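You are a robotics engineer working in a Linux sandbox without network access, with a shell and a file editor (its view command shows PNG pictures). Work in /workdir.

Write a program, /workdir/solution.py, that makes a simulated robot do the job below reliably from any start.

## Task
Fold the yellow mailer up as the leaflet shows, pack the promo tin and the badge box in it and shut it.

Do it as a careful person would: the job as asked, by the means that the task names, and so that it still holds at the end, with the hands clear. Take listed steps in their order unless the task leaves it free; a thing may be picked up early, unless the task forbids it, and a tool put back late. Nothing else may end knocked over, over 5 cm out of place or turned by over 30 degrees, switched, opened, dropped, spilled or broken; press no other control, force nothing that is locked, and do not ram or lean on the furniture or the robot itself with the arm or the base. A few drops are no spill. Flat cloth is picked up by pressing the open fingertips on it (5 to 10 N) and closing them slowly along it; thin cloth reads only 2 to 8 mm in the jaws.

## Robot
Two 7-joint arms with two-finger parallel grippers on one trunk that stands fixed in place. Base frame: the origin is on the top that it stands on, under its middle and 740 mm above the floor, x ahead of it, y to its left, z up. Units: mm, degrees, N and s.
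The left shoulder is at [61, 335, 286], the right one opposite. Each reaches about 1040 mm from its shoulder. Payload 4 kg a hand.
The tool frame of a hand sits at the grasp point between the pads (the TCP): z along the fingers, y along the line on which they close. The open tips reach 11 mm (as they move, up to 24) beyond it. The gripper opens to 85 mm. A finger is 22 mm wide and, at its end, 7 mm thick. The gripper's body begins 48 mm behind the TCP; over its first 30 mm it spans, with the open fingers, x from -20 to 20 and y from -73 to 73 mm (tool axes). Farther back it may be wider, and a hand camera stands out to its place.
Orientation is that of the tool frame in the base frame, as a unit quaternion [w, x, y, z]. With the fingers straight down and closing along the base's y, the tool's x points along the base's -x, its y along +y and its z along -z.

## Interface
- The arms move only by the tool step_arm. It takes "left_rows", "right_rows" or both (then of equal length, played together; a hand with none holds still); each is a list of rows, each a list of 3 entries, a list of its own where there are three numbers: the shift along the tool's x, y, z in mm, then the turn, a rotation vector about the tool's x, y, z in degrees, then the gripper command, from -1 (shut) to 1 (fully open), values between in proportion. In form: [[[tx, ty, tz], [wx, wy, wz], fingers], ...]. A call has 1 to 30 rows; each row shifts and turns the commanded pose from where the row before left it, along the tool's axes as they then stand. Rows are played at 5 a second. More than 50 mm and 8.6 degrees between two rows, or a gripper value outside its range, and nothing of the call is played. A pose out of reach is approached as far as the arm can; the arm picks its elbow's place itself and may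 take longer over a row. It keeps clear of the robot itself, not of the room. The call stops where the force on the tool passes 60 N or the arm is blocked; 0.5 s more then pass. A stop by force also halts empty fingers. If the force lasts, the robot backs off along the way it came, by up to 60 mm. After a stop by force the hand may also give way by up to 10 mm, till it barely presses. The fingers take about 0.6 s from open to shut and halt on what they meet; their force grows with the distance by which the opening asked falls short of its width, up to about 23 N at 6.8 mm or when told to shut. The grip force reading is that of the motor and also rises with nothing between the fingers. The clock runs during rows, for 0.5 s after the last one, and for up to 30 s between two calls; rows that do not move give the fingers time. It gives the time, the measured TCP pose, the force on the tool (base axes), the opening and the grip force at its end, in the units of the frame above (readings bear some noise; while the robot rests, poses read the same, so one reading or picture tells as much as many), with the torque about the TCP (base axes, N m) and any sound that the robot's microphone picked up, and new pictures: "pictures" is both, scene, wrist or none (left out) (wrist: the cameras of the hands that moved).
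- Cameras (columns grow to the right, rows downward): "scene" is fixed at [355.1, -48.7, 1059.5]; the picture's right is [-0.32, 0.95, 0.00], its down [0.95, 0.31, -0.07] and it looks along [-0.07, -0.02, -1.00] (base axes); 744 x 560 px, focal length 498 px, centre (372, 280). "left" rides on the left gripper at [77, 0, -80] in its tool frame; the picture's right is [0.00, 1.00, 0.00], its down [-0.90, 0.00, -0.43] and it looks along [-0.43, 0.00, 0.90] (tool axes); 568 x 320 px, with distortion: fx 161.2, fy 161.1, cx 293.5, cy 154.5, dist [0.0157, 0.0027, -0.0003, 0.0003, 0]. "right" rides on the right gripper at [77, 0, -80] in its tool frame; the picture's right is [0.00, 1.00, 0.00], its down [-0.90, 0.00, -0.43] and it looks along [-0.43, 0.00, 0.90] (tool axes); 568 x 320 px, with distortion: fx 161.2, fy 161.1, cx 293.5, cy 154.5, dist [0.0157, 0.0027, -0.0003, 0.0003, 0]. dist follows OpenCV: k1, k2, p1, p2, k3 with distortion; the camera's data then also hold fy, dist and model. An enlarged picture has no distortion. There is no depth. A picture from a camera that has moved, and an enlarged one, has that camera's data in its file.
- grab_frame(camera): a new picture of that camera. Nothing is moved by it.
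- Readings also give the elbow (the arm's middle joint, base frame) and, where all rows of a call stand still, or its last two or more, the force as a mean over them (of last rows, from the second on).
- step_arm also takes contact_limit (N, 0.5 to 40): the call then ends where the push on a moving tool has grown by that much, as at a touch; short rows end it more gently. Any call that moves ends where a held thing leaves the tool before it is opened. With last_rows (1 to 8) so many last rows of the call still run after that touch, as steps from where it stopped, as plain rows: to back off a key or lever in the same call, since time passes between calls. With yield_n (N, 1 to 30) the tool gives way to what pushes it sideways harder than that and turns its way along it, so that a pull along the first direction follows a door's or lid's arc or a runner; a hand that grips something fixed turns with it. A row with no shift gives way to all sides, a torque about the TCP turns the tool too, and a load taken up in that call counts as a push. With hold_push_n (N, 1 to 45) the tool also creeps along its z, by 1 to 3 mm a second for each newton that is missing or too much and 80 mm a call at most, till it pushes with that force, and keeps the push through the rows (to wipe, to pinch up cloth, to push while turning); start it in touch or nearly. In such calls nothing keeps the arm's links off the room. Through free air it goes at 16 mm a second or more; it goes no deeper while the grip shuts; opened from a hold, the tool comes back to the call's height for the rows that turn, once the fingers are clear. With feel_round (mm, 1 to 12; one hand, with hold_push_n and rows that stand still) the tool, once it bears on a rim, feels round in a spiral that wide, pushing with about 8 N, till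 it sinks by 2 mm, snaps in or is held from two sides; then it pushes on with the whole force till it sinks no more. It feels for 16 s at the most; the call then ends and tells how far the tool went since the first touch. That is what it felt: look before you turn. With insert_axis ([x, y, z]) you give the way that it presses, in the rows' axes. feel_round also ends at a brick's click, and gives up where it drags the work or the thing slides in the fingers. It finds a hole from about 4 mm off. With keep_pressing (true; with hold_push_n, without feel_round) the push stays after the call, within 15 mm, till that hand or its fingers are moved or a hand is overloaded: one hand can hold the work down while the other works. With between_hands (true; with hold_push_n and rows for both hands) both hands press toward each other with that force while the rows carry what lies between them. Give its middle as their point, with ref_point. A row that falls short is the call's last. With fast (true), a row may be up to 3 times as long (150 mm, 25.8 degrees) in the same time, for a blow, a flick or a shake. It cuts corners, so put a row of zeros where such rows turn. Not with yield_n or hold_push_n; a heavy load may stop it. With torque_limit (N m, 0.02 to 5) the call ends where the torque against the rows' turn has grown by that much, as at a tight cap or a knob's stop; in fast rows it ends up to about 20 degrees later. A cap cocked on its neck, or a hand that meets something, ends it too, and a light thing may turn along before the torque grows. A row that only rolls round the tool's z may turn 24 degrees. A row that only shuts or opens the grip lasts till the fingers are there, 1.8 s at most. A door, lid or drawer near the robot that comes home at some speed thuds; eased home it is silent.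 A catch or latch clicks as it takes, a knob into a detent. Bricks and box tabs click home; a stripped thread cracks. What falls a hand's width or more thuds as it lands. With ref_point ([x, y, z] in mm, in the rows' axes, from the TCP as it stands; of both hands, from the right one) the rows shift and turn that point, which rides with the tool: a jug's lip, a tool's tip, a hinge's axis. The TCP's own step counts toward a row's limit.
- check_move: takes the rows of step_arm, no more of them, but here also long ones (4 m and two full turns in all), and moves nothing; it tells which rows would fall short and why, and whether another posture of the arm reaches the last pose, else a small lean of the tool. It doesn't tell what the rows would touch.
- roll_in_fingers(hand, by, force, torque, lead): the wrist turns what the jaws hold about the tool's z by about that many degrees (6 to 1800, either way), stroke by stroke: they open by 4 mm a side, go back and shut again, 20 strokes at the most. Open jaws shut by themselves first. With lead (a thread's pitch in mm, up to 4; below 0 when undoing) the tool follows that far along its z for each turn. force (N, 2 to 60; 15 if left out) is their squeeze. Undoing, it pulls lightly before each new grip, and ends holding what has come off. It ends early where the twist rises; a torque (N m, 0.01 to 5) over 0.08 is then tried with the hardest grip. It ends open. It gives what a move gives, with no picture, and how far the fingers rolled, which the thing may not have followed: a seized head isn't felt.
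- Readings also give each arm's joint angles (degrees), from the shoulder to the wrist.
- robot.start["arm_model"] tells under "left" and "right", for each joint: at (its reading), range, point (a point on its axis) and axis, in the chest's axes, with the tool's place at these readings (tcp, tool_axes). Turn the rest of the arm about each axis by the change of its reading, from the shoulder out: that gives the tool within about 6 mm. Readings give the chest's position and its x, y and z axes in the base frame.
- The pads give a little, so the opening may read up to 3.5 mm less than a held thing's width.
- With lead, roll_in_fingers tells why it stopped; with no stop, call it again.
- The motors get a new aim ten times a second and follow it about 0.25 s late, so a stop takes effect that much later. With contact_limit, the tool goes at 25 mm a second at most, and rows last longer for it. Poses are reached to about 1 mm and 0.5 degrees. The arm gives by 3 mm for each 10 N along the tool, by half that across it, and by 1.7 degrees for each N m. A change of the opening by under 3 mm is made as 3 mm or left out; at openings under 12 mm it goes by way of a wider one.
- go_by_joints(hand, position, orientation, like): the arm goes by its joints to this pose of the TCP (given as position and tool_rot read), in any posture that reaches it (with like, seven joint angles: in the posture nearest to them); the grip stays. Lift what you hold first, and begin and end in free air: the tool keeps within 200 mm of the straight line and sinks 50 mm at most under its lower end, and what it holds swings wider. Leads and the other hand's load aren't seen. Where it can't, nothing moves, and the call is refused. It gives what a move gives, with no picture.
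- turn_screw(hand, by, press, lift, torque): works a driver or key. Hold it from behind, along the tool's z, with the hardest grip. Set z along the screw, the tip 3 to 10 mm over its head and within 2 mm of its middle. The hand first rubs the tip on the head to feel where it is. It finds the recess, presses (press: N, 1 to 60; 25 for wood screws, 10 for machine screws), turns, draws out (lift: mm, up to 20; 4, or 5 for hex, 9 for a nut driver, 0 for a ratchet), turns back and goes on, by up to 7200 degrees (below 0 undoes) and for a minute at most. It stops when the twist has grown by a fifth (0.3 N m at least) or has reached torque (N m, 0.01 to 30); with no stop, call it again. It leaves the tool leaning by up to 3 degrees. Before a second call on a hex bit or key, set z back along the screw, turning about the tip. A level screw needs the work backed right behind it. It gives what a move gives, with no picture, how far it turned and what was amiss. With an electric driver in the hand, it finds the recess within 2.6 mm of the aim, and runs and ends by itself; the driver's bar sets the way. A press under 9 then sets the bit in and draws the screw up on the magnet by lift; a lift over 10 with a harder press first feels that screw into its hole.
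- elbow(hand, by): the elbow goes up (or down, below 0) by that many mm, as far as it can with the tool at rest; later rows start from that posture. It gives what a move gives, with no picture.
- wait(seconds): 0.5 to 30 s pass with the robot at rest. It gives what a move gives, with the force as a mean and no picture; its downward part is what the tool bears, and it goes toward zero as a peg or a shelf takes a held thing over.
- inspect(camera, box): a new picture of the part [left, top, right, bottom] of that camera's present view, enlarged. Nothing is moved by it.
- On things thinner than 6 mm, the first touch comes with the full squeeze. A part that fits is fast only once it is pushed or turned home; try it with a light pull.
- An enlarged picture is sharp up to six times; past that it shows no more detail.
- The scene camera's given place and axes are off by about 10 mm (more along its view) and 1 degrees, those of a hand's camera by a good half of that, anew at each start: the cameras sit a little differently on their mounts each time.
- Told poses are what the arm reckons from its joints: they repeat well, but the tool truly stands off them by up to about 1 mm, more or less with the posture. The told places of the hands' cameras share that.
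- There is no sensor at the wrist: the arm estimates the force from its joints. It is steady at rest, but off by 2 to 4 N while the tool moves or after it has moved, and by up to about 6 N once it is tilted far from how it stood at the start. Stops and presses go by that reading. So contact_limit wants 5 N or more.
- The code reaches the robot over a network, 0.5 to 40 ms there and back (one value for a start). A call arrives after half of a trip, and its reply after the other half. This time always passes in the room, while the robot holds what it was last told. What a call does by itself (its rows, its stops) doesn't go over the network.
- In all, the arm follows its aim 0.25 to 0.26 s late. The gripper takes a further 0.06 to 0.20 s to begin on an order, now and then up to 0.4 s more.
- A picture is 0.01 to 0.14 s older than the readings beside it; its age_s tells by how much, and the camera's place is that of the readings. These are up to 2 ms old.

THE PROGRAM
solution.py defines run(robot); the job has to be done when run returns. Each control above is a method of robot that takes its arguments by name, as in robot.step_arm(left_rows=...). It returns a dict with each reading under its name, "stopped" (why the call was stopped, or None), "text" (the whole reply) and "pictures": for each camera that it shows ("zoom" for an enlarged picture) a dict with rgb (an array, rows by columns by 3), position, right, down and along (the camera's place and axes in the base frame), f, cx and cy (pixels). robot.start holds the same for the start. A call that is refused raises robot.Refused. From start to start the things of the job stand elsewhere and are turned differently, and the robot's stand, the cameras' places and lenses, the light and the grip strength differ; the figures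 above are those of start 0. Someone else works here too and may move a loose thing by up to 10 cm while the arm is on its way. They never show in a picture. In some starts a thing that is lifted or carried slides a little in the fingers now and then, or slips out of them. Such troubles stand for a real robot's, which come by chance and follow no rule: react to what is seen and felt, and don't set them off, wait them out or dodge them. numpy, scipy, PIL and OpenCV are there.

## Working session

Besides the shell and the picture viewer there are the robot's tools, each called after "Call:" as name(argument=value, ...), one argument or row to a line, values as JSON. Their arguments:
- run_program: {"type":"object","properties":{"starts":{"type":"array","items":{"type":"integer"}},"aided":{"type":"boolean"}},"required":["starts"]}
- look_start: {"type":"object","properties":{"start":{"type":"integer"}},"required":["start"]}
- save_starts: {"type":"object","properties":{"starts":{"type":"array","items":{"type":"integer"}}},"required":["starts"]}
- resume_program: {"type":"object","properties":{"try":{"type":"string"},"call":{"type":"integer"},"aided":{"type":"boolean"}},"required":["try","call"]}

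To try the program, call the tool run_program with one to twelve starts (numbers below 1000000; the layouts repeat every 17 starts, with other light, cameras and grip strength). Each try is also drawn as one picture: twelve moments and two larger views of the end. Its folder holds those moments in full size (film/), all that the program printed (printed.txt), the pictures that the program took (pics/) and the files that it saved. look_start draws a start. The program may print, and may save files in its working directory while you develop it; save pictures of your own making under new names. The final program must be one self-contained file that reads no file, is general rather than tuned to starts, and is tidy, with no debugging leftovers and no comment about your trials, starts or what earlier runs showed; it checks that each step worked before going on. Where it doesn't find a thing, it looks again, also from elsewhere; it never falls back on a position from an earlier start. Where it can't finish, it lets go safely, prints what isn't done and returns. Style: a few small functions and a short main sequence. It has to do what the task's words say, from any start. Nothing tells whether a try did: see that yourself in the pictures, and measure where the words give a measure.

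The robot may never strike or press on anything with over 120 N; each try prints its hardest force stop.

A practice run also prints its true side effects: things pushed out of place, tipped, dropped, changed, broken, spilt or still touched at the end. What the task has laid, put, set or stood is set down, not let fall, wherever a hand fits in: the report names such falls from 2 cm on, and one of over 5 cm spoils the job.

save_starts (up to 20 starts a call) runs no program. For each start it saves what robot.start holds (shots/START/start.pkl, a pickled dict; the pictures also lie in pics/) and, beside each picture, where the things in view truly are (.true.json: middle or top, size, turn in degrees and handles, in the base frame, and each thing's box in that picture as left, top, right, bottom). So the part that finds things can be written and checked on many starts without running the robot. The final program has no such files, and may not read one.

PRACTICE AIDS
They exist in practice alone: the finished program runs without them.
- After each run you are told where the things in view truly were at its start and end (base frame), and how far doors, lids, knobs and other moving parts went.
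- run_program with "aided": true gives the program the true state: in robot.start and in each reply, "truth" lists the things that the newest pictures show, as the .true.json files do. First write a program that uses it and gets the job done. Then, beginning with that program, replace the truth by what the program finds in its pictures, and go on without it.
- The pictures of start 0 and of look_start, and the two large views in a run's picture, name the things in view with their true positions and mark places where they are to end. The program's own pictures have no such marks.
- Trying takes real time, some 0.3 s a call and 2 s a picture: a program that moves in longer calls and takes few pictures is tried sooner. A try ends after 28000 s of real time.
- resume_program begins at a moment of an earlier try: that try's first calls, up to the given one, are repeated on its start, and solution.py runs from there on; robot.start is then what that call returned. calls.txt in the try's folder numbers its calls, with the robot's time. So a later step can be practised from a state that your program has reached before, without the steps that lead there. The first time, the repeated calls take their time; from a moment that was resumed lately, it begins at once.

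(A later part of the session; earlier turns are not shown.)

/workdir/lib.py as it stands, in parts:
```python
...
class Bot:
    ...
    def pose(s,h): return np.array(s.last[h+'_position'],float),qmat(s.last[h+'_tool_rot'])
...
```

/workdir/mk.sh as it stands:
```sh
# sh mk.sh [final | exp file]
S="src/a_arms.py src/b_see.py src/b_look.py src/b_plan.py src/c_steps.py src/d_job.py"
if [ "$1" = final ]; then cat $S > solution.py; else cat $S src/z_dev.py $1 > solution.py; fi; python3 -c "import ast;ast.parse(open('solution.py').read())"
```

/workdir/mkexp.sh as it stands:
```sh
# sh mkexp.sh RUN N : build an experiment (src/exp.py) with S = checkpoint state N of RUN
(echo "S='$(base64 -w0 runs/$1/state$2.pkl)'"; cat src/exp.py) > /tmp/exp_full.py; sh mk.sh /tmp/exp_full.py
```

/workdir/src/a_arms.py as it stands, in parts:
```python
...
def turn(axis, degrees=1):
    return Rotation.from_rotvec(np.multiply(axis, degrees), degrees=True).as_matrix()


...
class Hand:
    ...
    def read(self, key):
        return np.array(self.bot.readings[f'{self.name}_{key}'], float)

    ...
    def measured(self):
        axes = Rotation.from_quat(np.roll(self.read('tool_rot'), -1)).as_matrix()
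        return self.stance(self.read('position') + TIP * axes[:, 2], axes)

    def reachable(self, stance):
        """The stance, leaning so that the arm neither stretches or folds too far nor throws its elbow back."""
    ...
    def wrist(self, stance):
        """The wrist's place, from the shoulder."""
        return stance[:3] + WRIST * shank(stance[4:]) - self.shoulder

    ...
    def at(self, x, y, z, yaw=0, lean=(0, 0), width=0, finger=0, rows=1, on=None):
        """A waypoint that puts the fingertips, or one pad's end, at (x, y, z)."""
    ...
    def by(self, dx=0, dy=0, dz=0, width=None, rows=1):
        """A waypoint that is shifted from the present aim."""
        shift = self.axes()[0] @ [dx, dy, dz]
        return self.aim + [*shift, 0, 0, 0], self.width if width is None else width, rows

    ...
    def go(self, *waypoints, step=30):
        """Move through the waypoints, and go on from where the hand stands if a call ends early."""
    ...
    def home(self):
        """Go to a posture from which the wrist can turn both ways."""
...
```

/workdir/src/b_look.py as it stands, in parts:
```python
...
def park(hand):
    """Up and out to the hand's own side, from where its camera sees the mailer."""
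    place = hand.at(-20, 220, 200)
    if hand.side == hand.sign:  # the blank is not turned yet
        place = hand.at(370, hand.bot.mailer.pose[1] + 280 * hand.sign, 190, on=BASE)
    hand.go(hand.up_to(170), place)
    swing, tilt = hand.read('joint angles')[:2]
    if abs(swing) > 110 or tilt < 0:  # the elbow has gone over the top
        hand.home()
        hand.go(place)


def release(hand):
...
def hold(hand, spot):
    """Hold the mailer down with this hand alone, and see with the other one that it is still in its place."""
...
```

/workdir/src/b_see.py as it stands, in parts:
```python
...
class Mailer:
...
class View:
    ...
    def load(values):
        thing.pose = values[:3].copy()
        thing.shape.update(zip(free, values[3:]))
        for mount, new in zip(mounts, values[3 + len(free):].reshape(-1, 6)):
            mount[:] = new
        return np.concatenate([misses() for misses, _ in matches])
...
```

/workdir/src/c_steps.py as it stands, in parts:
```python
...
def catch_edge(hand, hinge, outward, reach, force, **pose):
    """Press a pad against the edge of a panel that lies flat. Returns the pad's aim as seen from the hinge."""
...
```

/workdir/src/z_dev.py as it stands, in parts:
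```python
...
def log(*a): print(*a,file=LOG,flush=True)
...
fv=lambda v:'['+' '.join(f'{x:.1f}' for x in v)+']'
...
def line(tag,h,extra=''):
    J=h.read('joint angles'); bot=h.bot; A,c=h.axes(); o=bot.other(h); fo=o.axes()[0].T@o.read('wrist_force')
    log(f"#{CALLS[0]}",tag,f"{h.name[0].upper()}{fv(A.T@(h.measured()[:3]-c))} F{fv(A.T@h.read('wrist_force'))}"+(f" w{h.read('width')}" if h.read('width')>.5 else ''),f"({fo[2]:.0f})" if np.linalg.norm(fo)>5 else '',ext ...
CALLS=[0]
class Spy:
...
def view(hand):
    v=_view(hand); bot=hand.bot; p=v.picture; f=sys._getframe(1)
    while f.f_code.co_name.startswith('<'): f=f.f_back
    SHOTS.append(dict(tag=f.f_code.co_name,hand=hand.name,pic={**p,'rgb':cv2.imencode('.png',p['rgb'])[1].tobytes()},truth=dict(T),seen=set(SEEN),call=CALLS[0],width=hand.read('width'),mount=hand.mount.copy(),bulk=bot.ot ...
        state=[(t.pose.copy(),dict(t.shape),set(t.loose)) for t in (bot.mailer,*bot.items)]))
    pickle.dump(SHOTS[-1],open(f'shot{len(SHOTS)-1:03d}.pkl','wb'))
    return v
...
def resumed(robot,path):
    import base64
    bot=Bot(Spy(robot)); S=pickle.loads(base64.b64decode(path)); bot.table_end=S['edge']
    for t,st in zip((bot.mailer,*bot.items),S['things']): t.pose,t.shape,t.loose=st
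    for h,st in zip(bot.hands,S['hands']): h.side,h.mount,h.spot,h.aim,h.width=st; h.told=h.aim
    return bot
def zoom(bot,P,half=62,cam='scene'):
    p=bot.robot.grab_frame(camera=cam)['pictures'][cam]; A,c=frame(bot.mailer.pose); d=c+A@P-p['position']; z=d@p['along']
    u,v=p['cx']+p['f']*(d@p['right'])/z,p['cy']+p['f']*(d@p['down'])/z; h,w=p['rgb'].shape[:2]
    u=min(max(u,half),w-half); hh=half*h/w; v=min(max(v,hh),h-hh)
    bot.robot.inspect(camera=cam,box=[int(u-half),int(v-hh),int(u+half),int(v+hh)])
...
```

```bash
cd /workdir && grep -n "llw\|lid=" runs/062_start51/log.txt | head -30 | cut -c1-200; python3 ov.py 062_start51 44 45 45r 46; ls runs/062_start51/film | head -20
```

```text
50:#63 fold_back_wall+8 R[0.4 59.4 176.7] F[-1.6 0.5 0.2] (30)  bw=107 lid=8 M[-3,-2,2|1|0] 
51:#64 fold_back_wall+9 R[-219.7 53.2 88.0] F[0.8 1.9 -0.3] (30)  bw=47 lid=1 M[-3,-2,2|1|0] 
120:#154 brace_walls+23 R[61.0 49.1 169.1] F[1.0 -0.1 0.2] w24.2 (22)  bw=92 lid=-3 M[0,-2,2|-0|0] 
233:#291 fold_wing+4 L[-76.1 124.3 118.8] F[3.1 16.8 0.6] (33)  llw=8 M[-4,4,2|-3|0] 
234:#292 fold_wing+5 L[-27.5 51.3 118.9] F[4.8 3.9 -0.4] (33)  llw=131 lid=0 M[-5,4,2|-3|0] 
235:#293 fold_wing+7 L[-16.1 119.9 119.9] F[3.2 2.6 -4.5] (33)  llw=65 M[-5,4,2|-3|0] 
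239:#294 fold_wing+10 L[-59.3 50.1 118.0] F[0.8 17.7 -1.0] w32.8 (36)  llw=73 lwt=91 rwt=91 M[-7,20,2|-18|0] 
242:== #297 shot46 mailer q0.89 err[1.1 -0.5 1.0] llw93 rlw95 lid5 tf46
243:== #297 shot46 mailer q0.86 err[0.5 -0.9 0.2] llw96 rlw95 lid2 tf54
245:#298 release+3 R[47.7 59.3 148.3] F[-0.1 -0.6 -1.0]   llw=65 M[2,-0,2|-0|0] 
249:== #305 shot47 mailer q0.66 err[-3.0 -1.5 1.1] llw96/65 rlw93 lid2 tf54
250:== #305 shot47 mailer q0.66 err[-3.0 -1.5 1.1] llw96/65 rlw93 lid2 tf54
251:== #305 shot47 mailer q0.64 err[-3.0 -1.6 1.2] llw96/65 rlw94 lid2 tf54
256:#308 lower_lid+15 R[42.1 -0.5 146.2] F[-14.4 13.6 32.5] w87.8 (19)  llw=60 lwt=96 lid=24 tf=46 M[24,-3,2|-15|0] 
260:#309 lower_lid+16 R[8.3 0.6 103.0] F[0.6 1.6 9.5] w66.3  TROUBLE llw=57 tf=154 M[42,-8,2|-23|0] J[85, 27, 29, 116, 5, 36, -171]
262:#310 let_go+11 R[8.5 0.8 104.3] F[1.7 -1.2 2.3] w85.0 (15)  lid=13 tf=110 M[39,-8,2|-24|0] J[86, 27, 29, 116, 5, 36, -172]
263:#311 let_go+12 R[33.2 1.6 186.5] F[0.7 0.6 -1.9] w85.0 (16)  lid=10 tf=84 M[39,-8,4|-24|2] J[104, 20, 48, 110, 1, 51, -168]
269:== #319 shot48 mailer q0.16 err[48.0 -35.7 4.4] llw96/57 rlw93 lid32/10 tf68/84
270:== #319 shot48 mailer q0.16 err[48.0 -35.7 4.4] llw96/57 rlw93 lid32/10 tf68/84
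271:== #319 shot48 mailer q0.09 err[20.2 72.7 48.4] llw96/57 rlw93 lid32/10 tf68/84
272:== #319 shot48 mailer q0.09 err[25.0 -23.8 24.4] llw96/57 rlw93 lid69/10 tf89
273:== #319 shot48 mailer q0.09 err[25.0 -23.8 24.4] llw96/57 rlw93 lid69/10 tf89
274:== #319 shot48 mailer q0.01 err[-22.9 102.8 56.0] llw96/57 rlw93 lid69/10 tf88
275:== #319 shot48 mailer q0.16 err[48.0 -35.7 4.4] llw96/57 rlw93 lid32/10 tf68/84
276:== #319 shot48 mailer q0.16 err[48.0 -35.7 4.4] llw96/57 rlw93 lid32/10 tf68/84
277:== #319 shot48 mailer q0.09 err[20.2 72.7 48.4] llw96/57 rlw93 lid32/10 tf68/84
287:== #331 shot51 mailer q0.36 err[8.3 12.2 -178.9] llw96/57 rlw93 lid63/10 tf90/84
288:== #331 shot51 mailer q0.47 err[6.8 10.7 -179.0] llw96/57 rlw93 lid52/10 tf95/84
289:== #331 shot51 mailer q0.32 err[-3.1 -11.7 -4.4] llw96/57 rlw93 lid77/10 tf98/84
290:== #331 shot51 mailer q0.48 err[9.3 11.2 0.7] llw96/57 rlw93 lid81/10 tf89
00_0s.png
01_47s.png
02_91s.png
03_139s.png
04_180s.png
05_254s.png
06_318s.png
07_447s.png
08_551s.png
09_763s.png
10_892s.png
11_1014s.png
```

View /workdir/pics/s.png

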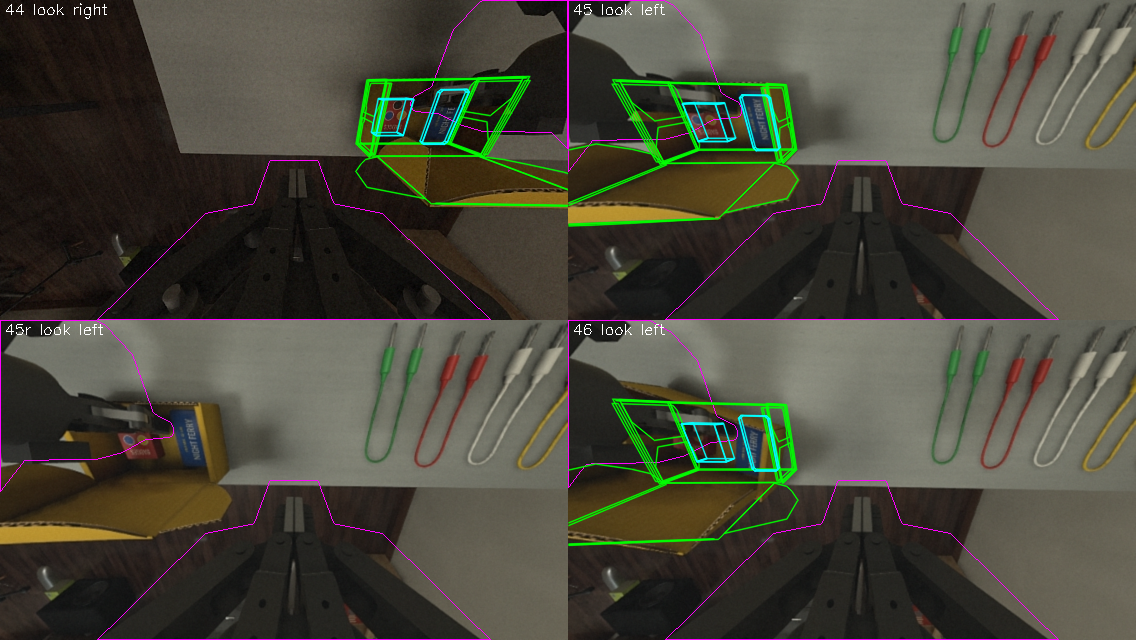

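```bash
cd /workdir && for r in 062_start51 062_start27 062_start37 062_start59 062_start60 062_start52; do echo "### $r"; grep -E "park\+5|  ! " runs/$r/log.txt | grep -v "click" | sed -E 's/ F\[.*//; s/park\+5 //' | cut -c1-70 | awk '{printf "%s; ", $0} END {print ""}' | cut -c1-1500; done; head -30 runs/062_start51/calls.txt | cut -c1-200
```

```text
### 062_start51
#9 L[369.3 280.9 189.4]; #16 R[369.5 280.1 188.5]; #37 L[26.0 299.4 189.8]; #41 R[178.4 241.6 188.3]; #51 L[-19.6 221.8 200.1]; #52 R[-19.5 219.8 198.2]; #66 R[-18.9 220.9 198.7]; #71 R[-18.1 219.8 199.0]; #76 R[-18.6 220.4 198.2]; #79 L[-19.0 221.4 199.9]; #88 L[-19.0 221.9 199.5]; #93 L[-19.1 222.1 199.2]; #113 L[-19.5 221.3 199.9]; #116 R[-18.2 219.9 198.6]; #135 R[-18.7 219.6 198.3]; #156 R[-18.2 219.4 197.5]; #187 L[-17.9 220.3 197.7]; #189 R[-16.8 219.6 198.2]; #217 R[-16.0 220.4 198.5]; #219 L[-17.1 220.4 198.1]; #235 L[-18.0 219.6 198.0]; #240 L[-17.3 220.1 198.3]; #256 R[-16.8 220.2 197.8]; #261 R[-16.7 219.9 198.1]; #274 R[-18.1 220.3 197.8]; #281 R[-17.4 219.4 197.8]; #284 L[-18.1 219.6 196.8]; #296 L[-17.8 218.6 197.5]; #299 R[-16.3 220.5 197.5];    ! t692.8 stopped in row 23 (right hand): the force on the tool pass; #313 R[-20.5 220.0 198.2]; #315 L[-20.2 219.5 200.0]; #316 L[-20.2 219.6 200.0]; #320 L[-20.2 219.6 199.9]; #324 R[-20.2 218.8 197.2]; #333 R[-20.8 220.2 195.7]; #335 R[-20.3 219.2 196.1];    ! t787.9 stopped in row 23 (right hand): the force on the tool pass; #347 R[-20.2 219.1 199.0]; #349 L[-20.0 219.9 199.3]; #350 L[-19.9 219.8 199.4]; #355 R[-20.7 219.4 198.0];    ! t828.0  left hand out of reach, approached as far as the arm can:;    ! t828.9  left hand out of reach, approached as far as the arm can:;    ! t829.8  left hand out of reach, approached as far as the arm can:;    !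 t830.6  left hand out of reach, approached as far as the arm can:;   
### 062_start27
#9 L[369.5 281.0 189.3]; #16 R[370.6 280.6 189.6]; #38 L[-8.1 301.8 188.5]; #41 R[212.9 215.4 189.5]; #51 L[-20.5 219.6 199.3]; #52 R[-19.5 220.2 198.9]; #66 R[-19.6 220.5 199.6]; #71 R[-19.0 219.9 199.3]; #76 R[-19.5 220.8 198.9]; #79 L[-19.5 220.1 199.8]; #88 L[-19.5 220.4 199.9]; #93 L[-19.9 219.8 199.3]; #110 L[-20.2 219.3 199.7]; #113 R[-18.6 220.5 198.1]; #137 R[-19.5 220.4 199.6];    ! t343.1 stopped in row 4 (left hand): the held thing left the tool; #158 R[-20.4 220.1 199.7];    ! t394.6 stopped in row 16 (right hand): the held thing left the to; #186 L[-19.6 219.8 198.2]; #188 R[-19.8 221.2 199.5]; #214 R[-19.5 220.1 200.1]; #216 L[-18.2 219.8 198.8]; #232 L[-18.6 219.0 198.9]; #237 L[-19.7 218.5 198.9]; #253 R[-19.3 220.6 200.2]; #258 R[-19.7 220.2 199.6]; #273 R[-21.2 220.0 199.7]; #280 R[-21.1 219.9 199.2]; #283 L[-18.2 218.9 198.4]; #296 L[-18.2 218.2 198.6]; #299 R[-21.2 220.1 199.8]; #321 R[-21.6 221.1 201.6]; #323 L[-18.3 218.0 199.0]; #328 R[-21.7 220.1 201.4]; 
### 062_start37
#9 L[369.9 280.7 189.0]; #16 R[369.9 281.3 189.4]; #38 R[70.3 306.2 189.3]; #42 L[200.7 241.3 189.7]; #52 R[-17.1 220.7 199.3]; #53 L[-20.0 220.4 199.0]; #67 R[-17.0 221.3 200.0]; #72 R[-16.6 220.1 199.4]; #77 R[-16.6 220.3 199.2]; #80 L[-20.6 221.4 198.8]; #89 L[-19.9 222.2 199.0]; #94 L[-19.7 221.4 198.7]; #109 L[-20.1 220.9 199.2]; #112 R[-16.7 220.5 198.8]; #135 R[-17.2 220.0 199.1]; #157 R[-17.2 219.9 198.7]; #186 L[-19.4 220.6 197.4]; #188 R[-16.1 219.7 199.8]; #214 R[-16.0 219.8 199.6]; #216 L[-18.5 221.7 198.4]; #231 L[-19.0 220.4 198.9]; #236 L[-18.6 220.7 198.6]; #251 R[-16.8 219.6 199.6]; #256 R[-16.5 219.2 199.4]; #269 R[-17.9 219.3 199.4]; #276 R[-18.7 219.0 199.0]; #279 L[-18.5 219.9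 198.2]; #291 L[-17.7 219.0 198.0]; #294 R[-18.4 219.2 198.4];    ! t683.6 stopped in row 17 (right hand): the held thing left the to; #317 R[-19.7 220.3 197.5]; #319 L[-19.6 219.8 199.7]; #324 R[-19.8 219.3 197.9]; 
### 062_start59
#9 L[369.0 280.0 189.4]; #16 R[370.3 280.1 188.2]; #42 R[-50.7 286.2 188.6]; #45 L[187.5 223.2 189.9]; #55 R[-20.1 220.4 198.6]; #56 L[-18.9 219.4 199.3]; #70 R[-20.0 219.9 198.8]; #75 R[-19.0 220.2 198.0]; #80 R[-19.7 220.6 198.8]; #83 L[-20.0 220.8 199.9]; #92 L[-19.0 221.3 200.5]; #97 L[-19.2 220.8 199.4]; #113 L[-19.2 220.2 199.1]; #116 R[-19.5 219.9 198.4]; #138 R[-19.8 220.4 199.0];    ! t341.7 stopped in row 4 (left hand): the held thing left the tool; #163 R[-20.7 219.7 200.0]; #192 L[-19.0 219.2 199.8]; #194 R[-18.9 220.2 199.6]; #221 R[-18.9 220.4 199.9]; #223 L[-17.3 218.0 199.3]; #238 L[-17.0 218.8 199.6]; #243 L[-17.4 217.6 199.4]; #259 R[-19.6 220.2 199.4]; #264 R[-19.4 219.5 199.6]; #277 R[-20.1 219.1 200.1]; #284 R[-19.8 218.8 199.5]; #287 L[-16.8 216.9 198.9]; #300 L[-17.4 216.5 199.3]; #303 R[-18.9 218.8 199.0]; #324 R[-19.4 220.2 200.6]; #326 L[-17.5 217.4 199.6]; #331 R[-20.0 219.7 201.6]; 
### 062_start60
#9 L[369.1 280.3 190.7]; #16 R[369.9 280.4 188.7];    ! t93.3 stopped in row 3 (right hand): the held thing left the tool; #41 R[-14.5 289.4 190.2]; #59 R[-3.9 291.4 189.0]; #62 L[154.4 246.7 188.0]; #72 R[-21.3 220.6 198.5]; #73 L[-20.5 220.5 197.8]; #88 R[-20.7 220.6 199.7]; #93 R[-20.0 221.1 199.1]; #98 R[-20.3 221.0 198.5]; #101 L[-20.8 219.9 197.9]; #110 L[-20.2 219.6 198.0]; #115 L[-19.1 219.3 198.5]; #132 L[-19.5 219.7 197.5]; #135 R[-19.8 220.7 199.1]; #156 R[-20.5 221.4 198.6]; #180 R[-20.0 220.4 198.3]; #211 L[-19.3 219.2 198.2]; #213 R[-18.8 220.6 198.3]; #240 R[-18.5 220.8 198.4]; #242 L[-17.4 218.7 198.3]; #258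 L[-16.9 218.5 198.6]; #263 L[-17.4 217.5 197.6];    ! t601.6 stopped in row 21 (right hand): the held thing left the to; #281 L[-20.4 219.7 199.9]; #283 R[-20.5 219.8 199.6]; #288 R[-20.0 220.1 199.8]; #304 R[-21.0 220.1 200.4]; #309 R[-21.0 220.4 200.1]; #324 R[-22.3 219.7 200.5]; #331 R[-22.2 219.2 199.6]; #334 L[-20.0 219.8 200.0]; #346 L[-20.2 219.5 199.7]; #349 R[-22.4 219.6 199.9];    ! t793.0 stopped in row 18 (right hand): the held thing left the to;    ! t795.5 stopped in row 8 (right hand): the held thing left the too; #374 R[-19.1 219.9 198.6]; #376 L[-19.9 219.8 199.4]; #381 R[-19.8 219.5 199.3]; 
### 062_start52
#9 L[369.1 281.4 189.5]; #16 R[370.0 280.3 188.3]; #37 L[88.0 289.5 189.5]; #41 R[136.0 270.6 189.3]; #51 L[-18.3 221.6 199.8]; #52 R[-19.8 220.3 199.2]; #67 R[-19.9 220.5 199.4]; #72 R[-19.2 220.0 198.8]; #77 R[-19.4 219.8 199.7]; #80 L[-18.3 221.2 199.6]; #89 L[-17.7 221.3 200.8]; #94 L[-17.9 220.5 199.4]; #114 L[-18.5 221.4 200.2]; #117 R[-19.2 220.0 198.8]; #141 R[-19.1 219.9 199.2]; #164 R[-19.0 219.8 198.5];    ! t407.1 stopped in row 16 (right hand): the held thing left the to; #194 L[-19.0 219.3 198.6]; #196 R[-19.0 220.8 199.1]; #223 R[-20.0 219.9 199.4]; #225 L[-18.3 219.2 199.0];    ! t521.2 stopped in row 1 (left hand): the held thing left the tool; #247 L[-20.1 219.9 199.7]; #248 R[-20.2 219.7 199.3]; #253 L[-20.0 219.9 199.5]; #259 L[-19.6 220.3 198.8]; #260 R[-19.9 219.9 199.4]; #269 L[-20.2 220.0 199.0]; #284 L[-20.0 219.6 198.6]; #289 L[-19.4 219.5 198.8];    ! t635.0 stopped in row 19 (right hand): the held thing left the to; #299 L[-20.3 219.7 199.5]; #301 R[-20.1 219.5 199.3]; #306 R[-20.0 219.8 199.5]; #320 R[-20.6 219.3 199.0]; #325 R[-20.9 220.1 199.7]; #339 R[-21.6 219.6 199.4]; #346 R[-21.3 218.6 199.4]; #349 L[-19.7 220.1 199.5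]; #362 L[-20.9 218.9 199.4]; #365 R[-21.0 218.8 199.1];    ! t816.7 stopped in row 17 (right hand): the held thing left the to; #388 R[-20.0 220.0 198.3]; #390 L[-20.5 219.1 199.7]; #395 R[-20.0 218.9 198.0]; 
1 8.6 s go_by_joints
2 17.0 s go_by_joints
3 20.5 s step_arm
4 20.5 s grab_frame
5 24.0 s step_arm
6 24.0 s grab_frame
7 27.9 s step_arm
8 28.0 s grab_frame
9 31.9 s step_arm
10 35.6 s step_arm
11 35.6 s grab_frame
12 39.1 s step_arm
13 39.1 s grab_frame
14 43.2 s step_arm
15 43.3 s grab_frame
16 47.2 s step_arm
17 70.8 s step_arm
18 72.9 s step_arm
19 74.2 s step_arm
20 75.1 s step_arm
21 75.1 s grab_frame
22 79.7 s step_arm
23 80.6 s step_arm
24 81.5 s step_arm
25 82.4 s step_arm
26 83.5 s step_arm
27 84.5 s step_arm
28 85.3 s step_arm
29 86.3 s step_arm
30 87.2 s step_arm
```

```bash
cd /workdir && grep -n CHECKPOINT runs/062_start62/log.txt | tail -3; awk '/CHECKPOINT/{n++} n>=9' runs/062_start62/log.txt | head -48 | cut -c1-200
```

```text
78:CHECKPOINT 92 fold
84:CHECKPOINT 97 fold
95:CHECKPOINT 112 fold
CHECKPOINT 112 fold
#113 release+3 R[0.3 60.6 149.9] F[0.8 0.1 -1.3]   M[-2,0,2|-0|0] 
#114 park+5 R[-18.7 219.5 198.9] F[0.6 0.1 -1.1]   M[-2,0,2|-0|0] 
#115 hold+7 L[0.9 45.9 6.1] F[-1.8 -1.2 0.5]   M[-2,0,2|-0|0] 
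#119 hold+8 L[-0.4 45.5 2.6] F[-1.4 0.7 27.7]  bear True M[-2,0,2|-0|0] 
== #120 shot20 mailer q0.97 err[-1.1 -0.5 -0.2] lbe81 rbe80 lfe88 rfe89 liw12/23 low53 bw38 fw47
#121 raise_side+8 R[1.5 215.0 3.1] F[1.6 0.1 0.4] w29.9 (28)   
#124 raise_side+8 R[1.4 214.9 2.9] F[2.2 -0.5 5.7] w29.9 (28) bear True  
#131 raise_side+8 R[1.4 206.6 4.7] F[2.3 7.7 10.5] w30.7 (28) bear True  
#132 raise_side+9 R[1.2 176.0 57.8] F[1.9 -0.5 -2.0] w29.9 (28)   
#133 raise_side+10 R[2.1 217.9 19.1] F[1.3 -1.1 -1.5] w44.1 (28)   
#135 raise_side+11 R[1.1 33.4 89.2] F[0.4 -0.0 -0.5] w44.1 (28)   
#136 raise_side+12 R[1.9 129.2 85.4] F[0.2 -1.7 -1.2] w44.1 (27)   
#137 raise_side+13 R[1.0 179.8 140.8] F[1.2 -0.4 -1.5] w44.1 (28)   
#138 park+5 R[-19.0 219.1 199.1] F[0.6 1.2 -1.0] (28)   
== #139 shot21 mailer q0.98 err[-1.2 -1.2 -0.1] lbe80 rbe81 lfe88 rfe90 liw12/23 riw8 low53 row3 bw38 fw48
CHECK FAILED
#140 raise_side+8 R[2.1 214.5 3.8] F[-0.3 0.4 0.7] w29.9 (28)  M[-1,-1,2|0|0] 
#143 raise_side+8 R[1.4 215.2 2.8] F[0.6 0.9 6.3] w29.9 (28) bear True M[-1,-1,2|0|0] 
#157 raise_side+8 R[1.5 198.3 4.6] F[1.0 9.7 12.1] w31.3 (28) bear True M[-1,-1,2|0|0] 
#158 raise_side+9 R[1.4 171.1 48.7] F[-0.1 0.0 -0.6] w29.9 (27)  M[-1,-1,2|0|0] 
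#159 raise_side+10 R[2.2 216.9 18.8] F[0.4 -0.4 -1.0] w44.1 (27)  M[-1,-1,2|0|0] 
#161 raise_side+11 R[1.5 33.4 89.2] F[0.3 1.3 -0.5] w44.1 (28)  M[-1,-1,2|0|0] 
#162 raise_side+12 R[1.5 128.7 85.9] F[1.6 -1.0 -2.2] w44.1 (28)  M[-1,-1,2|0|0] 
#163 raise_side+13 R[0.7 179.2 140.2] F[1.5 -1.7 -3.2] w44.1 (27)  M[-1,-1,2|0|0] 
#164 park+5 R[-18.9 218.5 199.8] F[1.2 0.8 -0.7] (28)  M[-1,-1,2|0|0] 
== #165 shot22 mailer q0.99 err[-1.0 -1.3 -0.1] lbe79 rbe81 lfe88 rfe92 liw12/23 riw6 low53 row4 bw38 fw48
CHECK FAILED
#166 raise_side+8 R[2.0 214.8 4.1] F[0.4 0.5 -1.3] w29.9 (27)  M[-1,-1,2|0|0] 
#169 raise_side+8 R[1.6 214.8 3.1] F[1.7 0.3 4.8] w29.9 (27) bear True M[-1,-1,2|0|0] 
#185 raise_side+8 R[1.6 193.7 4.6] F[1.4 9.5 8.9] w31.3 (27) bear False M[-1,-1,2|0|0] 
#186 raise_side+9 R[1.9 168.3 45.8] F[1.1 0.9 -1.7] w29.9 (27)  M[-1,-1,2|0|0] 
#187 raise_side+10 R[2.2 216.6 19.5] F[1.7 -0.5 -2.3] w44.1 (27)  M[-1,-1,2|0|0] 
#189 raise_side+11 R[1.2 33.0 89.9] F[1.1 1.4 -1.3] w44.1 (28)  M[-1,-1,2|0|0] 
#190 raise_side+12 R[1.9 128.3 86.1] F[-0.4 -0.2 -1.7] w44.1 (27)  M[-1,-1,2|0|0] 
#191 raise_side+13 R[1.4 178.8 140.6] F[2.1 -0.6 -1.8] w44.1 (27)  M[-1,-1,2|0|0] 
#192 park+5 R[-18.7 218.2 199.4] F[2.1 0.6 -0.2] (28)  M[-1,-1,2|0|0] 
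== #193 shot23 mailer q0.96 err[-0.9 -1.2 -0.1] lbe80 rbe81 lfe88 rfe93/88 liw12/23 riw6 low53 row4 bw38 fw47
CHECK FAILED
#194 raise_side+8 R[2.5 213.2 4.4] F[0.7 -0.1 -1.2] w29.9 (27)  M[-1,-1,2|0|0] 
#196 raise_side+8 R[2.1 213.6 3.1] F[1.5 0.0 1.9] w29.9 (27) bear True M[-1,-1,2|0|0] 
#205 raise_side+8 R[1.5 192.4 5.1] F[0.5 6.8 8.2] w30.7 (27) bear False M[-1,-1,2|0|0] 
#206 raise_side+9 R[2.1 168.1 46.8] F[0.7 1.6 -1.5] w29.9 (27)  M[-1,-1,2|0|0] 
#207 raise_side+10 R[3.1 217.1 19.3] F[1.4 1.7 -1.9] w44.1 (27)  M[-1,-1,2|0|0] 
#209 raise_side+11 R[1.6 33.3 90.0] F[1.5 0.8 -0.7] w44.1 (28)  M[-1,-1,2|0|0] 
#210 raise_side+12 R[2.5 127.8 85.9] F[0.4 -2.1 -1.0] w44.1 (27)  M[-1,-1,2|0|0] 
#211 raise_side+13 R[1.6 179.1 141.0] F[1.7 -1.3 -1.7] w44.1 (28)  M[-1,-1,2|0|0] 
#212 park+5 R[-18.7 218.7 200.1] F[0.3 0.1 -0.8] (27)  M[-1,-1,2|0|0] 
```

```bash
cd /workdir && grep -h "raise_side+8" runs/062_start{62,51,27,37,59,60,52,66}/log.txt | cut -c1-100 | awk 'NR<=9 || NR>18'; python3 ov.py 062_start62 20 20r 21 19
```

```text
#98 raise_side+8 L[0.2 217.1 2.9] F[-2.0 -0.3 0.7] w29.9 (26)   
#100 raise_side+8 L[0.2 216.6 2.2] F[-1.6 0.1 3.9] w29.9 (26) bear True  
#104 raise_side+8 L[0.1 208.4 2.0] F[-2.7 7.5 5.1] w31.3 (26) bear True  
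#121 raise_side+8 R[1.5 215.0 3.1] F[1.6 0.1 0.4] w29.9 (28)   
#124 raise_side+8 R[1.4 214.9 2.9] F[2.2 -0.5 5.7] w29.9 (28) bear True  
#131 raise_side+8 R[1.4 206.6 4.7] F[2.3 7.7 10.5] w30.7 (28) bear True  
#140 raise_side+8 R[2.1 214.5 3.8] F[-0.3 0.4 0.7] w29.9 (28)  M[-1,-1,2|0|0] 
#143 raise_side+8 R[1.4 215.2 2.8] F[0.6 0.9 6.3] w29.9 (28) bear True M[-1,-1,2|0|0] 
#157 raise_side+8 R[1.5 198.3 4.6] F[1.0 9.7 12.1] w31.3 (28) bear True M[-1,-1,2|0|0] 
#95 raise_side+8 L[2.2 219.0 4.0] F[-0.3 0.3 0.3] w30.0 (25)   
#98 raise_side+8 L[1.4 219.0 2.1] F[0.4 0.7 4.3] w30.0 (25) bear True  
#106 raise_side+8 L[1.1 208.4 2.1] F[-0.4 8.6 6.0] w31.6 (26) bear True  
#122 raise_side+8 R[2.8 215.0 2.9] F[0.9 -0.1 0.3] w30.0 (29)  M[-1,-1,2|-0|0] 
#123 raise_side+8 R[1.6 215.7 2.3] F[1.3 0.6 4.0] w30.0 (28) bear True M[-1,-1,2|-0|0] 
#128 raise_side+8 R[2.2 207.5 2.2] F[2.1 8.3 3.5] w31.6 (28) bear True M[-1,-1,2|-0|0] 
#95 raise_side+8 L[0.6 216.7 3.9] F[-0.1 0.6 0.5] w29.9 (29)   
#97 raise_side+8 L[0.1 217.0 2.2] F[0.9 -0.1 3.8] w29.9 (29) bear True  
#103 raise_side+8 L[0.3 207.6 1.8] F[0.6 7.2 3.1] w30.9 (29) bear True  
#120 raise_side+8 R[0.9 216.2 2.7] F[-0.8 -0.8 1.9] w29.9 (28)  M[-3,0,2|-0|0] 
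#123 raise_side+8 R[0.7 216.2 2.1] F[-1.2 0.1 7.6] w29.9 (28) bear True M[-3,0,2|-0|0] 
#130 raise_side+8 R[0.8 207.9 1.8] F[-0.4 7.9 9.4] w30.9 (28) bear True M[-3,0,2|-0|0] 
#96 raise_side+8 L[-0.0 218.4 2.4] F[-1.3 -0.9 -0.5] w30.0 (27)  M[-1,-2,2|0|0] 
#98 raise_side+8 L[-0.2 218.5 2.0] F[-2.0 -1.7 3.0] w30.0 (27) bear True M[-1,-2,2|0|0] 
#102 raise_side+8 L[0.0 210.4 2.0] F[-2.2 7.0 2.3] w30.8 (26) bear True M[-1,-2,2|0|0] 
#119 raise_side+8 R[4.0 216.2 3.8] F[-0.5 0.2 0.7] w30.0 (27)  M[-2,1,2|0|0] 
#122 raise_side+8 R[3.8 216.5 2.7] F[0.1 0.8 6.1] w30.0 (27) bear True M[-2,1,2|0|0] 
#128 raise_side+8 R[3.0 208.8 2.3] F[1.1 8.6 6.4] w31.2 (27) bear True M[-2,1,2|0|0] 
#99 raise_side+8 L[1.6 217.3 3.6] F[-1.7 -0.8 2.2] w30.1 (27)  M[1,-2,2|-0|0] 
#102 raise_side+8 L[1.2 217.1 2.2] F[-0.5 -0.7 6.6] w30.1 (27) bear True M[1,-2,2|-0|0] 
#106 raise_side+8 L[0.9 211.4 2.0] F[-2.0 7.5 6.4] w30.7 (27) bear True M[1,-2,2|-0|0] 
#123 raise_side+8 R[0.3 215.9 2.5] F[1.4 0.4 0.1] w30.1 (29)   
#125 raise_side+8 R[-0.2 216.3 2.3] F[2.0 0.5 5.5] w30.1 (29) bear True  
#131 raise_side+8 R[-0.9 207.6 2.2] F[-0.3 8.4 4.1] w30.7 (29) bear True  
#117 raise_side+8 L[0.7 215.4 1.9] F[1.3 -0.9 1.9] w29.9 (26)   
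#120 raise_side+8 L[0.5 215.3 1.8] F[2.0 -1.3 6.5] w29.9 (26) bear True  
#125 raise_side+8 L[-0.4 207.4 1.6] F[0.6 5.9 6.8] w31.3 (26) bear True  
#142 raise_side+8 R[0.2 216.4 3.2] F[1.0 0.5 1.4] w29.9 (28)   
#144 raise_side+8 R[-0.2 216.8 2.0] F[1.2 -0.0 4.5] w29.9 (28) bear True  
#149 raise_side+8 R[0.2 208.1 1.8] F[1.5 8.1 4.1] w31.3 (28) bear True  
#96 raise_side+8 L[2.7 217.2 3.8] F[-0.9 -0.1 0.8] w29.9 (29)   
#99 raise_side+8 L[1.6 217.6 2.3] F[-1.2 -0.6 5.7] w29.9 (29) bear True  
#107 raise_side+8 L[2.2 208.1 1.9] F[0.3 7.0 7.8] w31.3 (29) bear True  
#125 raise_side+8 R[0.7 215.8 3.4] F[-1.1 -2.4 1.6] w29.9 (28)   
#128 raise_side+8 R[0.3 215.8 2.2] F[-0.8 -2.4 6.6] w29.9 (28) bear True  
#134 raise_side+8 R[0.3 208.7 1.9] F[-1.3 5.0 7.3] w30.8 (28) bear True  
#95 raise_side+8 L[-0.4 216.6 3.1] F[-0.2 0.1 -0.8] w30.0 (26)   
#97 raise_side+8 L[-0.3 216.7 2.9] F[0.8 0.2 4.7] w30.0 (26) bear True  
#104 raise_side+8 L[-0.1 206.8 2.4] F[-0.5 8.8 2.9] w31.2 (26) bear True  
#120 raise_side+8 R[1.2 216.3 3.9] F[0.9 -0.1 0.2] w30.0 (25)   
#123 raise_side+8 R[0.5 216.3 2.1] F[1.9 -0.7 5.5] w30.0 (25) bear True  
#129 raise_side+8 R[1.2 209.1 2.2] F[1.1 7.0 2.5] w30.8 (25) bear True  
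```

View /workdir/pics/s.png

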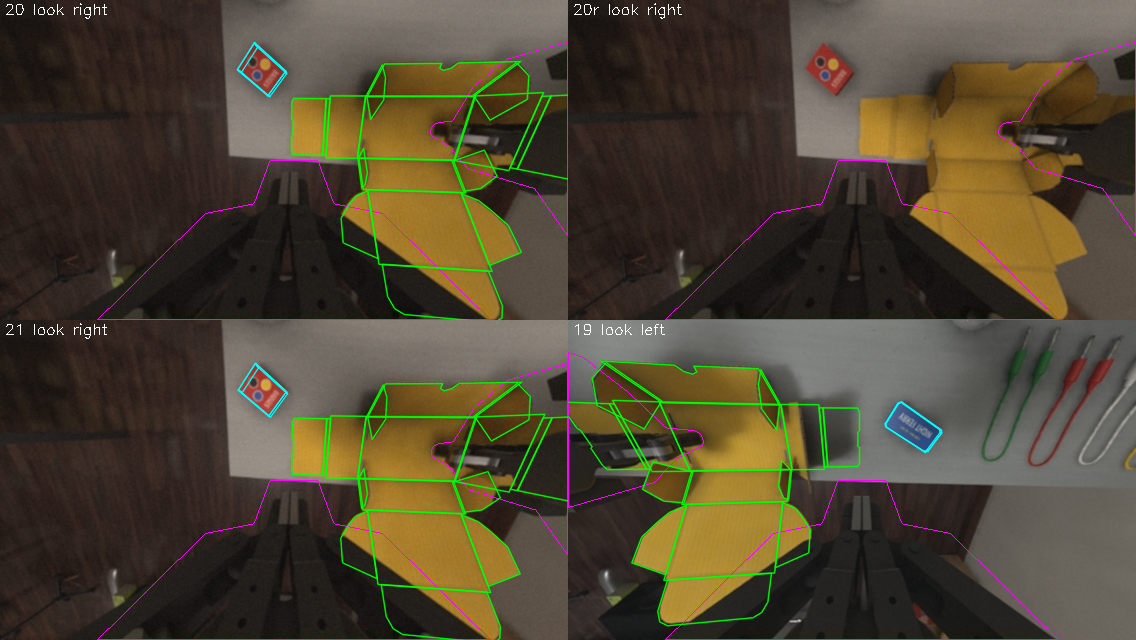

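```bash
cd /workdir && cat > /tmp/t1.py <<'E'
import sys; sys.path.insert(0,'/workdir')
from ov import *
import glob,os
class FB:
    def __init__(s): s.readings={f'{h}_{k}':v for h in('left','right') for k,v in dict(width=0,tool_rot=[0,0,1,0],position=[400,0,300]).items()}; s.mailer=Mailer()
for d in sorted(glob.glob('/workdir/runs/06[12]_*')+glob.glob('/workdir/runs/058_*')):
    L=[l for l in open(d+'/log.txt') if l.startswith('CHECKPOINT')]
    if len(L)<9: continue
    n=L[8].split()[1]; S=pickle.load(open(f'{d}/state{n}.pkl','rb'))
    b=FB(); b.mailer.pose=S['things'][0][0]; o=[]
    for name,sg in(('left',1),('right',-1)):
        h=Hand(b,name,sg); h.side=-sg
        st=h.at(0,231,0,lean=(0,8),width=30,finger=-1)[0]; r=h.reachable(st)
        o.append((np.round(r[4:]-st[4:],1).tolist(),round(np.linalg.norm(h.wrist(st)))))
    print(os.path.basename(d),b.mailer.pose.round(),o)
E
python3 /tmp/t1.py
```

```text
058_start20 [333. -17. 182.] [([0.0, 0.0], 282), ([0.0, 0.0], 290)]
058_start24 [ 331.  -17. -178.] [([0.0, 0.0], 279), ([0.0, 0.0], 289)]
058_start29 [330. -58. 183.] [([0.0, 0.0], 292), ([0.0, 0.0], 285)]
058_start31 [337. -98. 182.] [([0.0, 0.0], 319), ([0.0, 0.0], 292)]
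058_start33 [327. -20. 181.] [([0.0, 0.0], 281), ([0.0, 0.0], 281)]
058_start47 [ 334.  -39. -178.] [([0.0, 0.0], 292), ([0.0, 0.0], 286)]
061_start19 [ 291.  -20. -179.] [([1.8, -0.8], 247), ([2.4, 0.5], 246)]
061_start27 [ 331.   -8. -178.] [([0.0, 0.0], 279), ([0.0, 0.0], 289)]
061_start37 [333. -20. 182.] [([0.0, 0.0], 283), ([0.0, 0.0], 290)]
061_start40 [ 289.   38. -179.] [([4.9, -0.8], 232), ([0.0, 0.0], 260)]
061_start44 [ 337.   -3. -178.] [([0.0, 0.0], 281), ([0.0, 0.0], 297)]
062_start27 [ 332.   -5. -178.] [([0.0, 0.0], 277), ([0.0, 0.0], 292)]
062_start37 [334. -21. 182.] [([0.0, 0.0], 285), ([0.0, 0.0], 289)]
062_start51 [ 328.    6. -179.] [([0.0, 0.0], 273), ([0.0, 0.0], 287)]
062_start52 [ 330.  -56. -179.] [([0.0, 0.0], 297), ([0.0, 0.0], 280)]
062_start59 [332. -12. 183.] [([0.0, 0.0], 277), ([0.0, 0.0], 293)]
062_start60 [338. -75. 182.] [([0.0, 0.0], 308), ([0.0, 0.0], 291)]
062_start62 [285. -54. 183.] [([1.3, -0.8], 250), ([2.5, 0.2], 244)]
062_start66 [ 285.   35. -178.] [([5.9, -1.0], 225), ([0.0, 0.0], 259)]
```

```bash
cd /workdir && python3 - <<'E'
s=open('src/z_dev.py').read()
s=s.replace("""f"({fo[2]:.0f})" if np.linalg.norm(fo)>5 else '',extra""","""f"({fo[2]:.0f})" if np.linalg.norm(fo)>5 else '','E'+fv(h.measured()-h.reachable(h.aim)) if tag.startswith(('park','raise_side+8')) or VERBOSE else '',extra""")
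s=s.replace("CALLS=[0]","CALLS=[0]; VERBOSE=[]")
open('src/z_dev.py','w').write(s)
E
cat > src/exp.py <<'E'
def run(robot):
    bot=resumed(robot,S); L,R=bot.hands; VERBOSE.append(1)
    hold(L,'floor')
    pose=dict(lean=(0, 8), width=30, finger=-1)
    R.go(*[R.at(0,231, z, rows=rows, **pose) for z, rows in ((120, 1), (15, 1), (5, 3))])
    log('stance',fv(R.measured()),'aim',fv(R.aim), R.read('joint angles'))
    for k in range(6):
        R.go(R.by(dz=-1,rows=2))
    zoom(bot,[0,-225,0],30)
    R.view()
    for k in range(12):
        R.go(R.by(dy=-1.2,rows=2))
    R.view()
E
sh mkexp.sh 062_start62 112
```

```text
(no output)
```

Call:
resume_program(
  try="062_start62",
  call=112,
  aided=true,
)

```text
start 62: the program ran to its end; ended at 301 s after 30 calls; force stops 0; side effects: mailer is still touched; mailer right inner is still touched; picture: runs/063_start62/film.png
truly, at the start (base frame, mm): yellow mailer middle [212.0, -87.0, 2.0], turned 120.0 degrees; promo tin middle [250.0, 265.0, 10.0], turned 152.0 degrees; yellow mailer inside top [209.0, -89.0, 3.0], turned 120.0 degrees; badge box middle [204.0, -335.0, 10.0], turned -37.0 degrees; yellow mailer front wall middle [291.0, -42.0, 2.0], turned to 0.0 degrees (shut 90.0, open 0.0); yellow mailer right front ear middle [232.0, 58.0, 2.0], turned to -0.0 degrees (shut 90.0, open 0.0); yellow mailer left front ear middle [348.0, -143.0, 2.0], turned to -0.0 degrees (shut 90.0, open 0.0); yellow mailer left inner wall middle [309.0, -255.0, 2.0], turned to 0.0 degrees (shut 90.0, open 0.0); yellow mailer left wall top middle [292.0, -226.0, 2.0], turned to 0.0 degrees (shut 90.0, open 0.0); yellow mailer right outer wall middle [150.0, 21.0, 2.0], turned to -0.0 degrees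 (shut 90.0, open 0.0); yellow mailer right wall top middle [133.0, 52.0, 2.0], turned to 0.0 degrees (shut 90.0, open 0.0); yellow mailer left outer wall middle [275.0, -195.0, 2.0], turned to -0.0 degrees (shut 90.0, open 0.0)
truly, at the end (base frame, mm): yellow mailer middle [287.0, -54.0, 2.0], turned -87.0 degrees; promo tin middle [250.0, 265.0, 10.0], turned 152.0 degrees; yellow mailer inside top [291.0, -54.0, 3.0], turned -87.0 degrees; badge box middle [204.0, -335.0, 10.0], turned -37.0 degrees; yellow mailer right inner wall middle [296.0, -248.0, 2.0], turned to -0.0 degrees (shut 90.0, open 0.0); yellow mailer right wall top middle [295.0, -214.0, 2.0], turned to -0.0 degrees (shut 90.0, open 0.0); yellow mailer left outer wall middle [281.0, 59.0, 25.0], turned to 49.1 degrees (shut 90.0, open 0.0); yellow mailer left front ear middle [222.0, 33.0, 42.0], turned to 87.8 degrees (shut 90.0, open 0.0); yellow mailer left back ear middle [349.0, 42.0, 41.0], turned to 82.9 degrees (shut 90.0, open 0.0); yellow mailer right outer wall middle [293.0, -179.0, 2.0], turned to -0.0 degrees (shut 90.0, open 0.0); yellow mailer front wall middle [207.0, -58.0, 25.0], turned to 47.7 degrees (shut 90.0, open 0.0); yellow mailer left wall top middle [280.0, 82.0, 52.0], turned to 1.4 degrees (shut 90.0, open 0.0); yellow mailer back wall middle [371.0, -50.0, 21.0], turned to 38.3 degrees (shut 90.0, open 0.0); yellow mailer left inner wall middle [280.0, 93.0, 84.0], turned to 23.1 degrees (shut 90.0, open 0.0); yellow mailer right front ear middle [231.0, -148.0, 42.0], turned to 88.2 degrees (shut 90.0, open 0.0); yellow mailer right back ear middle [358.0, -144.0, 41.0], turned to 82.4 degrees (shut 90.0, open 0.0)
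truly, parts that move: yellow mailer front wall turns from 90 (shut) to 0 (open) degrees: 0 at the start, 0 to 112.1 on the way, 47.7 at the end; yellow mailer right front ear turns from 90 (shut) to 0 (open) degrees: -0 at the start, -1.3 to 172 on the way, 88.2 at the end; yellow mailer left front ear turns from 90 (shut) to 0 (open) degrees: -0 at the start, -0 to 172 on the way, 87.8 at the end; yellow mailer left inner wall turns from 90 (shut) to 0 (open) degrees: 0 at the start, 0 to 52.2 on the way, 23.1 at the end; yellow mailer left wall top turns from 90 (shut) to 0 (open) degrees: 0 at the start, -0.2 to 6.3 on the way, 1.4 at the end; yellow mailer right outer wall turns from 90 (shut) to 0 (open) degrees: -0 at the start, -0 to 0.4 on the way, -0 at the end; yellow mailer right wall top turns from 90 (shut) to 0 (open) degrees: 0 at the start, 0 to 0 on the way, -0 at the end; yellow mailer left outer wall turns from 90 (shut) to 0 (open) degrees: -0 at the start, -0.1 to 105.1 on the way, 49.1 at the end
```

```bash
cd /workdir && cut -c1-200 runs/063_start62/log.txt; ls runs/063_start62/pics
```

```text
#1 release+3 R[1.4 61.2 149.6] F[1.1 -0.3 -1.6]  E[-1.5 0.7 -0.1 -0.1 0.1 -0.2]  bw=38 fw=48 lfe=88 liw=23 rbe=82 rfe=88 M[-2,0,2|-0|0] 
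#2 park+5 R[-19.1 219.8 199.2] F[1.1 -0.9 -0.3]  E[-0.9 0.1 -0.5 -0.2 0.5 -0.6]  lbe=83 low=49 M[-2,0,2|-0|0] 
#3 hold+7 L[1.0 45.6 5.8] F[-1.9 -0.7 -0.7]  E[-1.1 0.6 -1.9 -0.3 -0.1 -0.2]  M[-2,0,2|-0|0] 
#6 hold+8 L[-0.3 44.6 2.6] F[-0.3 2.4 26.5]  E[1.3 -1.8 9.5 -0.2 -0.4 0.1] bear True M[-2,0,2|-0|0] 
== #7 shot0 mailer q0.95 err[-1.2 -0.6 -0.2] lbe81 rbe80 lfe88 rfe89 liw12/23 low53 bw39 fw47
#8 run+4 R[2.2 214.5 5.4] F[0.8 -0.8 0.5] w29.9 (26) E[-2.3 1.4 -1.0 -0.3 0.5 -0.2]   
stance [294.0 -269.0 5.4 182.5 3.8 -7.9] aim [296.3 -270.4 6.4 182.8 3.4 -7.8] [-43.6  83.8 -94.8 140.1  79.4  80.   86.3]
#9 run+7 R[1.9 214.7 4.8] F[1.4 -0.6 0.5] w29.9 (26) E[-2.0 1.2 -0.6 -0.3 0.4 -0.2]   
#10 run+7 R[2.0 214.4 3.6] F[1.5 -0.3 0.3] w29.9 (26) E[-2.1 1.5 -0.8 -0.3 0.4 -0.2]   
#11 run+7 R[1.6 214.6 3.2] F[0.9 -0.3 1.8] w29.9 (27) E[-1.7 1.4 -0.2 -0.3 0.2 -0.1]   
#12 run+7 R[1.7 214.6 3.1] F[2.0 -0.6 6.2] w29.9 (26) E[-1.8 1.4 0.7 -0.3 0.2 -0.1]   
#13 run+7 R[1.7 215.1 2.8] F[2.3 0.2 8.8] w29.9 (26) E[-1.8 0.9 1.4 -0.3 0.3 0.2]   
#14 run+7 R[1.5 215.9 2.5] F[2.7 0.4 8.8] w30.4 (26) E[-1.5 0.1 2.1 -0.3 0.3 0.2]   
#18 run+11 R[1.9 214.9 2.7] F[2.3 0.9 9.7] w30.4 (26) E[-1.9 -0.1 2.3 -0.3 0.2 0.3]   
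#19 run+11 R[1.5 214.6 2.4] F[2.4 2.4 11.5] w30.4 (26) E[-1.5 -1.0 2.1 -0.3 0.1 0.4]   
#20 run+11 R[1.5 214.2 2.4] F[1.5 4.4 8.7] w30.7 (26) E[-1.4 -1.8 2.1 -0.3 0.1 0.5]   
#21 run+11 R[1.4 213.3 2.5] F[1.9 4.9 8.8] w30.7 (26) E[-1.3 -2.1 2.1 -0.4 0.1 0.6]   
#22 run+11 R[1.6 211.5 2.6] F[0.5 4.9 8.3] w30.7 (26) E[-1.6 -1.6 2.2 -0.4 0.1 0.6]   
#23 run+11 R[1.5 211.3 2.5] F[2.3 6.8 11.3] w30.7 (26) E[-1.4 -2.5 2.1 -0.5 0.1 0.7]   
#24 run+11 R[1.5 209.7 2.6] F[0.7 5.6 8.0] w30.7 (26) E[-1.4 -2.2 2.2 -0.4 -0.0 0.6]   
#25 run+11 R[1.6 208.2 2.9] F[1.6 6.9 9.9] w30.7 (26) E[-1.5 -1.9 2.5 -0.4 -0.0 0.6]   
#26 run+11 R[1.6 208.2 2.8] F[2.6 8.3 11.0] w31.3 (26) E[-1.4 -3.0 2.4 -0.4 0.1 0.7]   
#27 run+11 R[1.4 207.8 2.7] F[1.9 10.7 10.9] w31.6 (26) E[-1.2 -3.9 2.3 -0.5 -0.0 0.8]   
#28 run+11 R[1.5 207.2 3.1] F[0.4 11.1 11.2] w31.6 (26) E[-1.3 -4.4 2.7 -0.6 -0.0 0.9]   
#29 run+11 R[1.8 206.2 4.3] F[1.5 11.5 16.0] w31.6 (26) E[-1.6 -4.7 3.9 -0.6 -0.0 1.1]   
140_left.json
140_left.png
147_right.json
147_right.png
156_scene.json
156_scene.png
157_zoom.json
157_zoom.png
158_right.json
158_right.png
171_right.json
171_right.png
```

```bash
cd /workdir && python3 - <<'E'
s=open('src/b_look.py').read()
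s=s.replace("""        hand.home()
        hand.go(place)
""","""        hand.home()
        hand.go(place)
    hand.told = np.array([*hand.measured()[:3], *hand.told[3:]])  # small errors add up over many rows
""")
open('src/b_look.py','w').write(s)
E
cat > src/exp.py <<'E'
def run(robot):
    bot=resumed(robot,S); L,R=bot.hands; VERBOSE.append(1)
    hold(L,'floor')
    hand=R
    def at(y, z, lean, width=44):
        return hand.at(-31, y, z, 0, (0, lean), width, -1)
    hinge = np.array([-31, 160, 1.5])
    arm = catch_edge(hand, hinge, Y, 74, 8, lean=(0, 8), width=30, finger=-1)
    log('stance',fv(R.measured()),'aim',fv(R.aim), arm)
    for a in range(4, 61, 4):
        hand.go(at(*(hinge + turn(X, a) @ arm)[1:], max(8, a / 2 - 7), 30), step=5)
    hand.go(hand.by(dy=35, dz=15))
    park(hand)
E
sh mkexp.sh 062_start62 112
```

```text
(no output)
```

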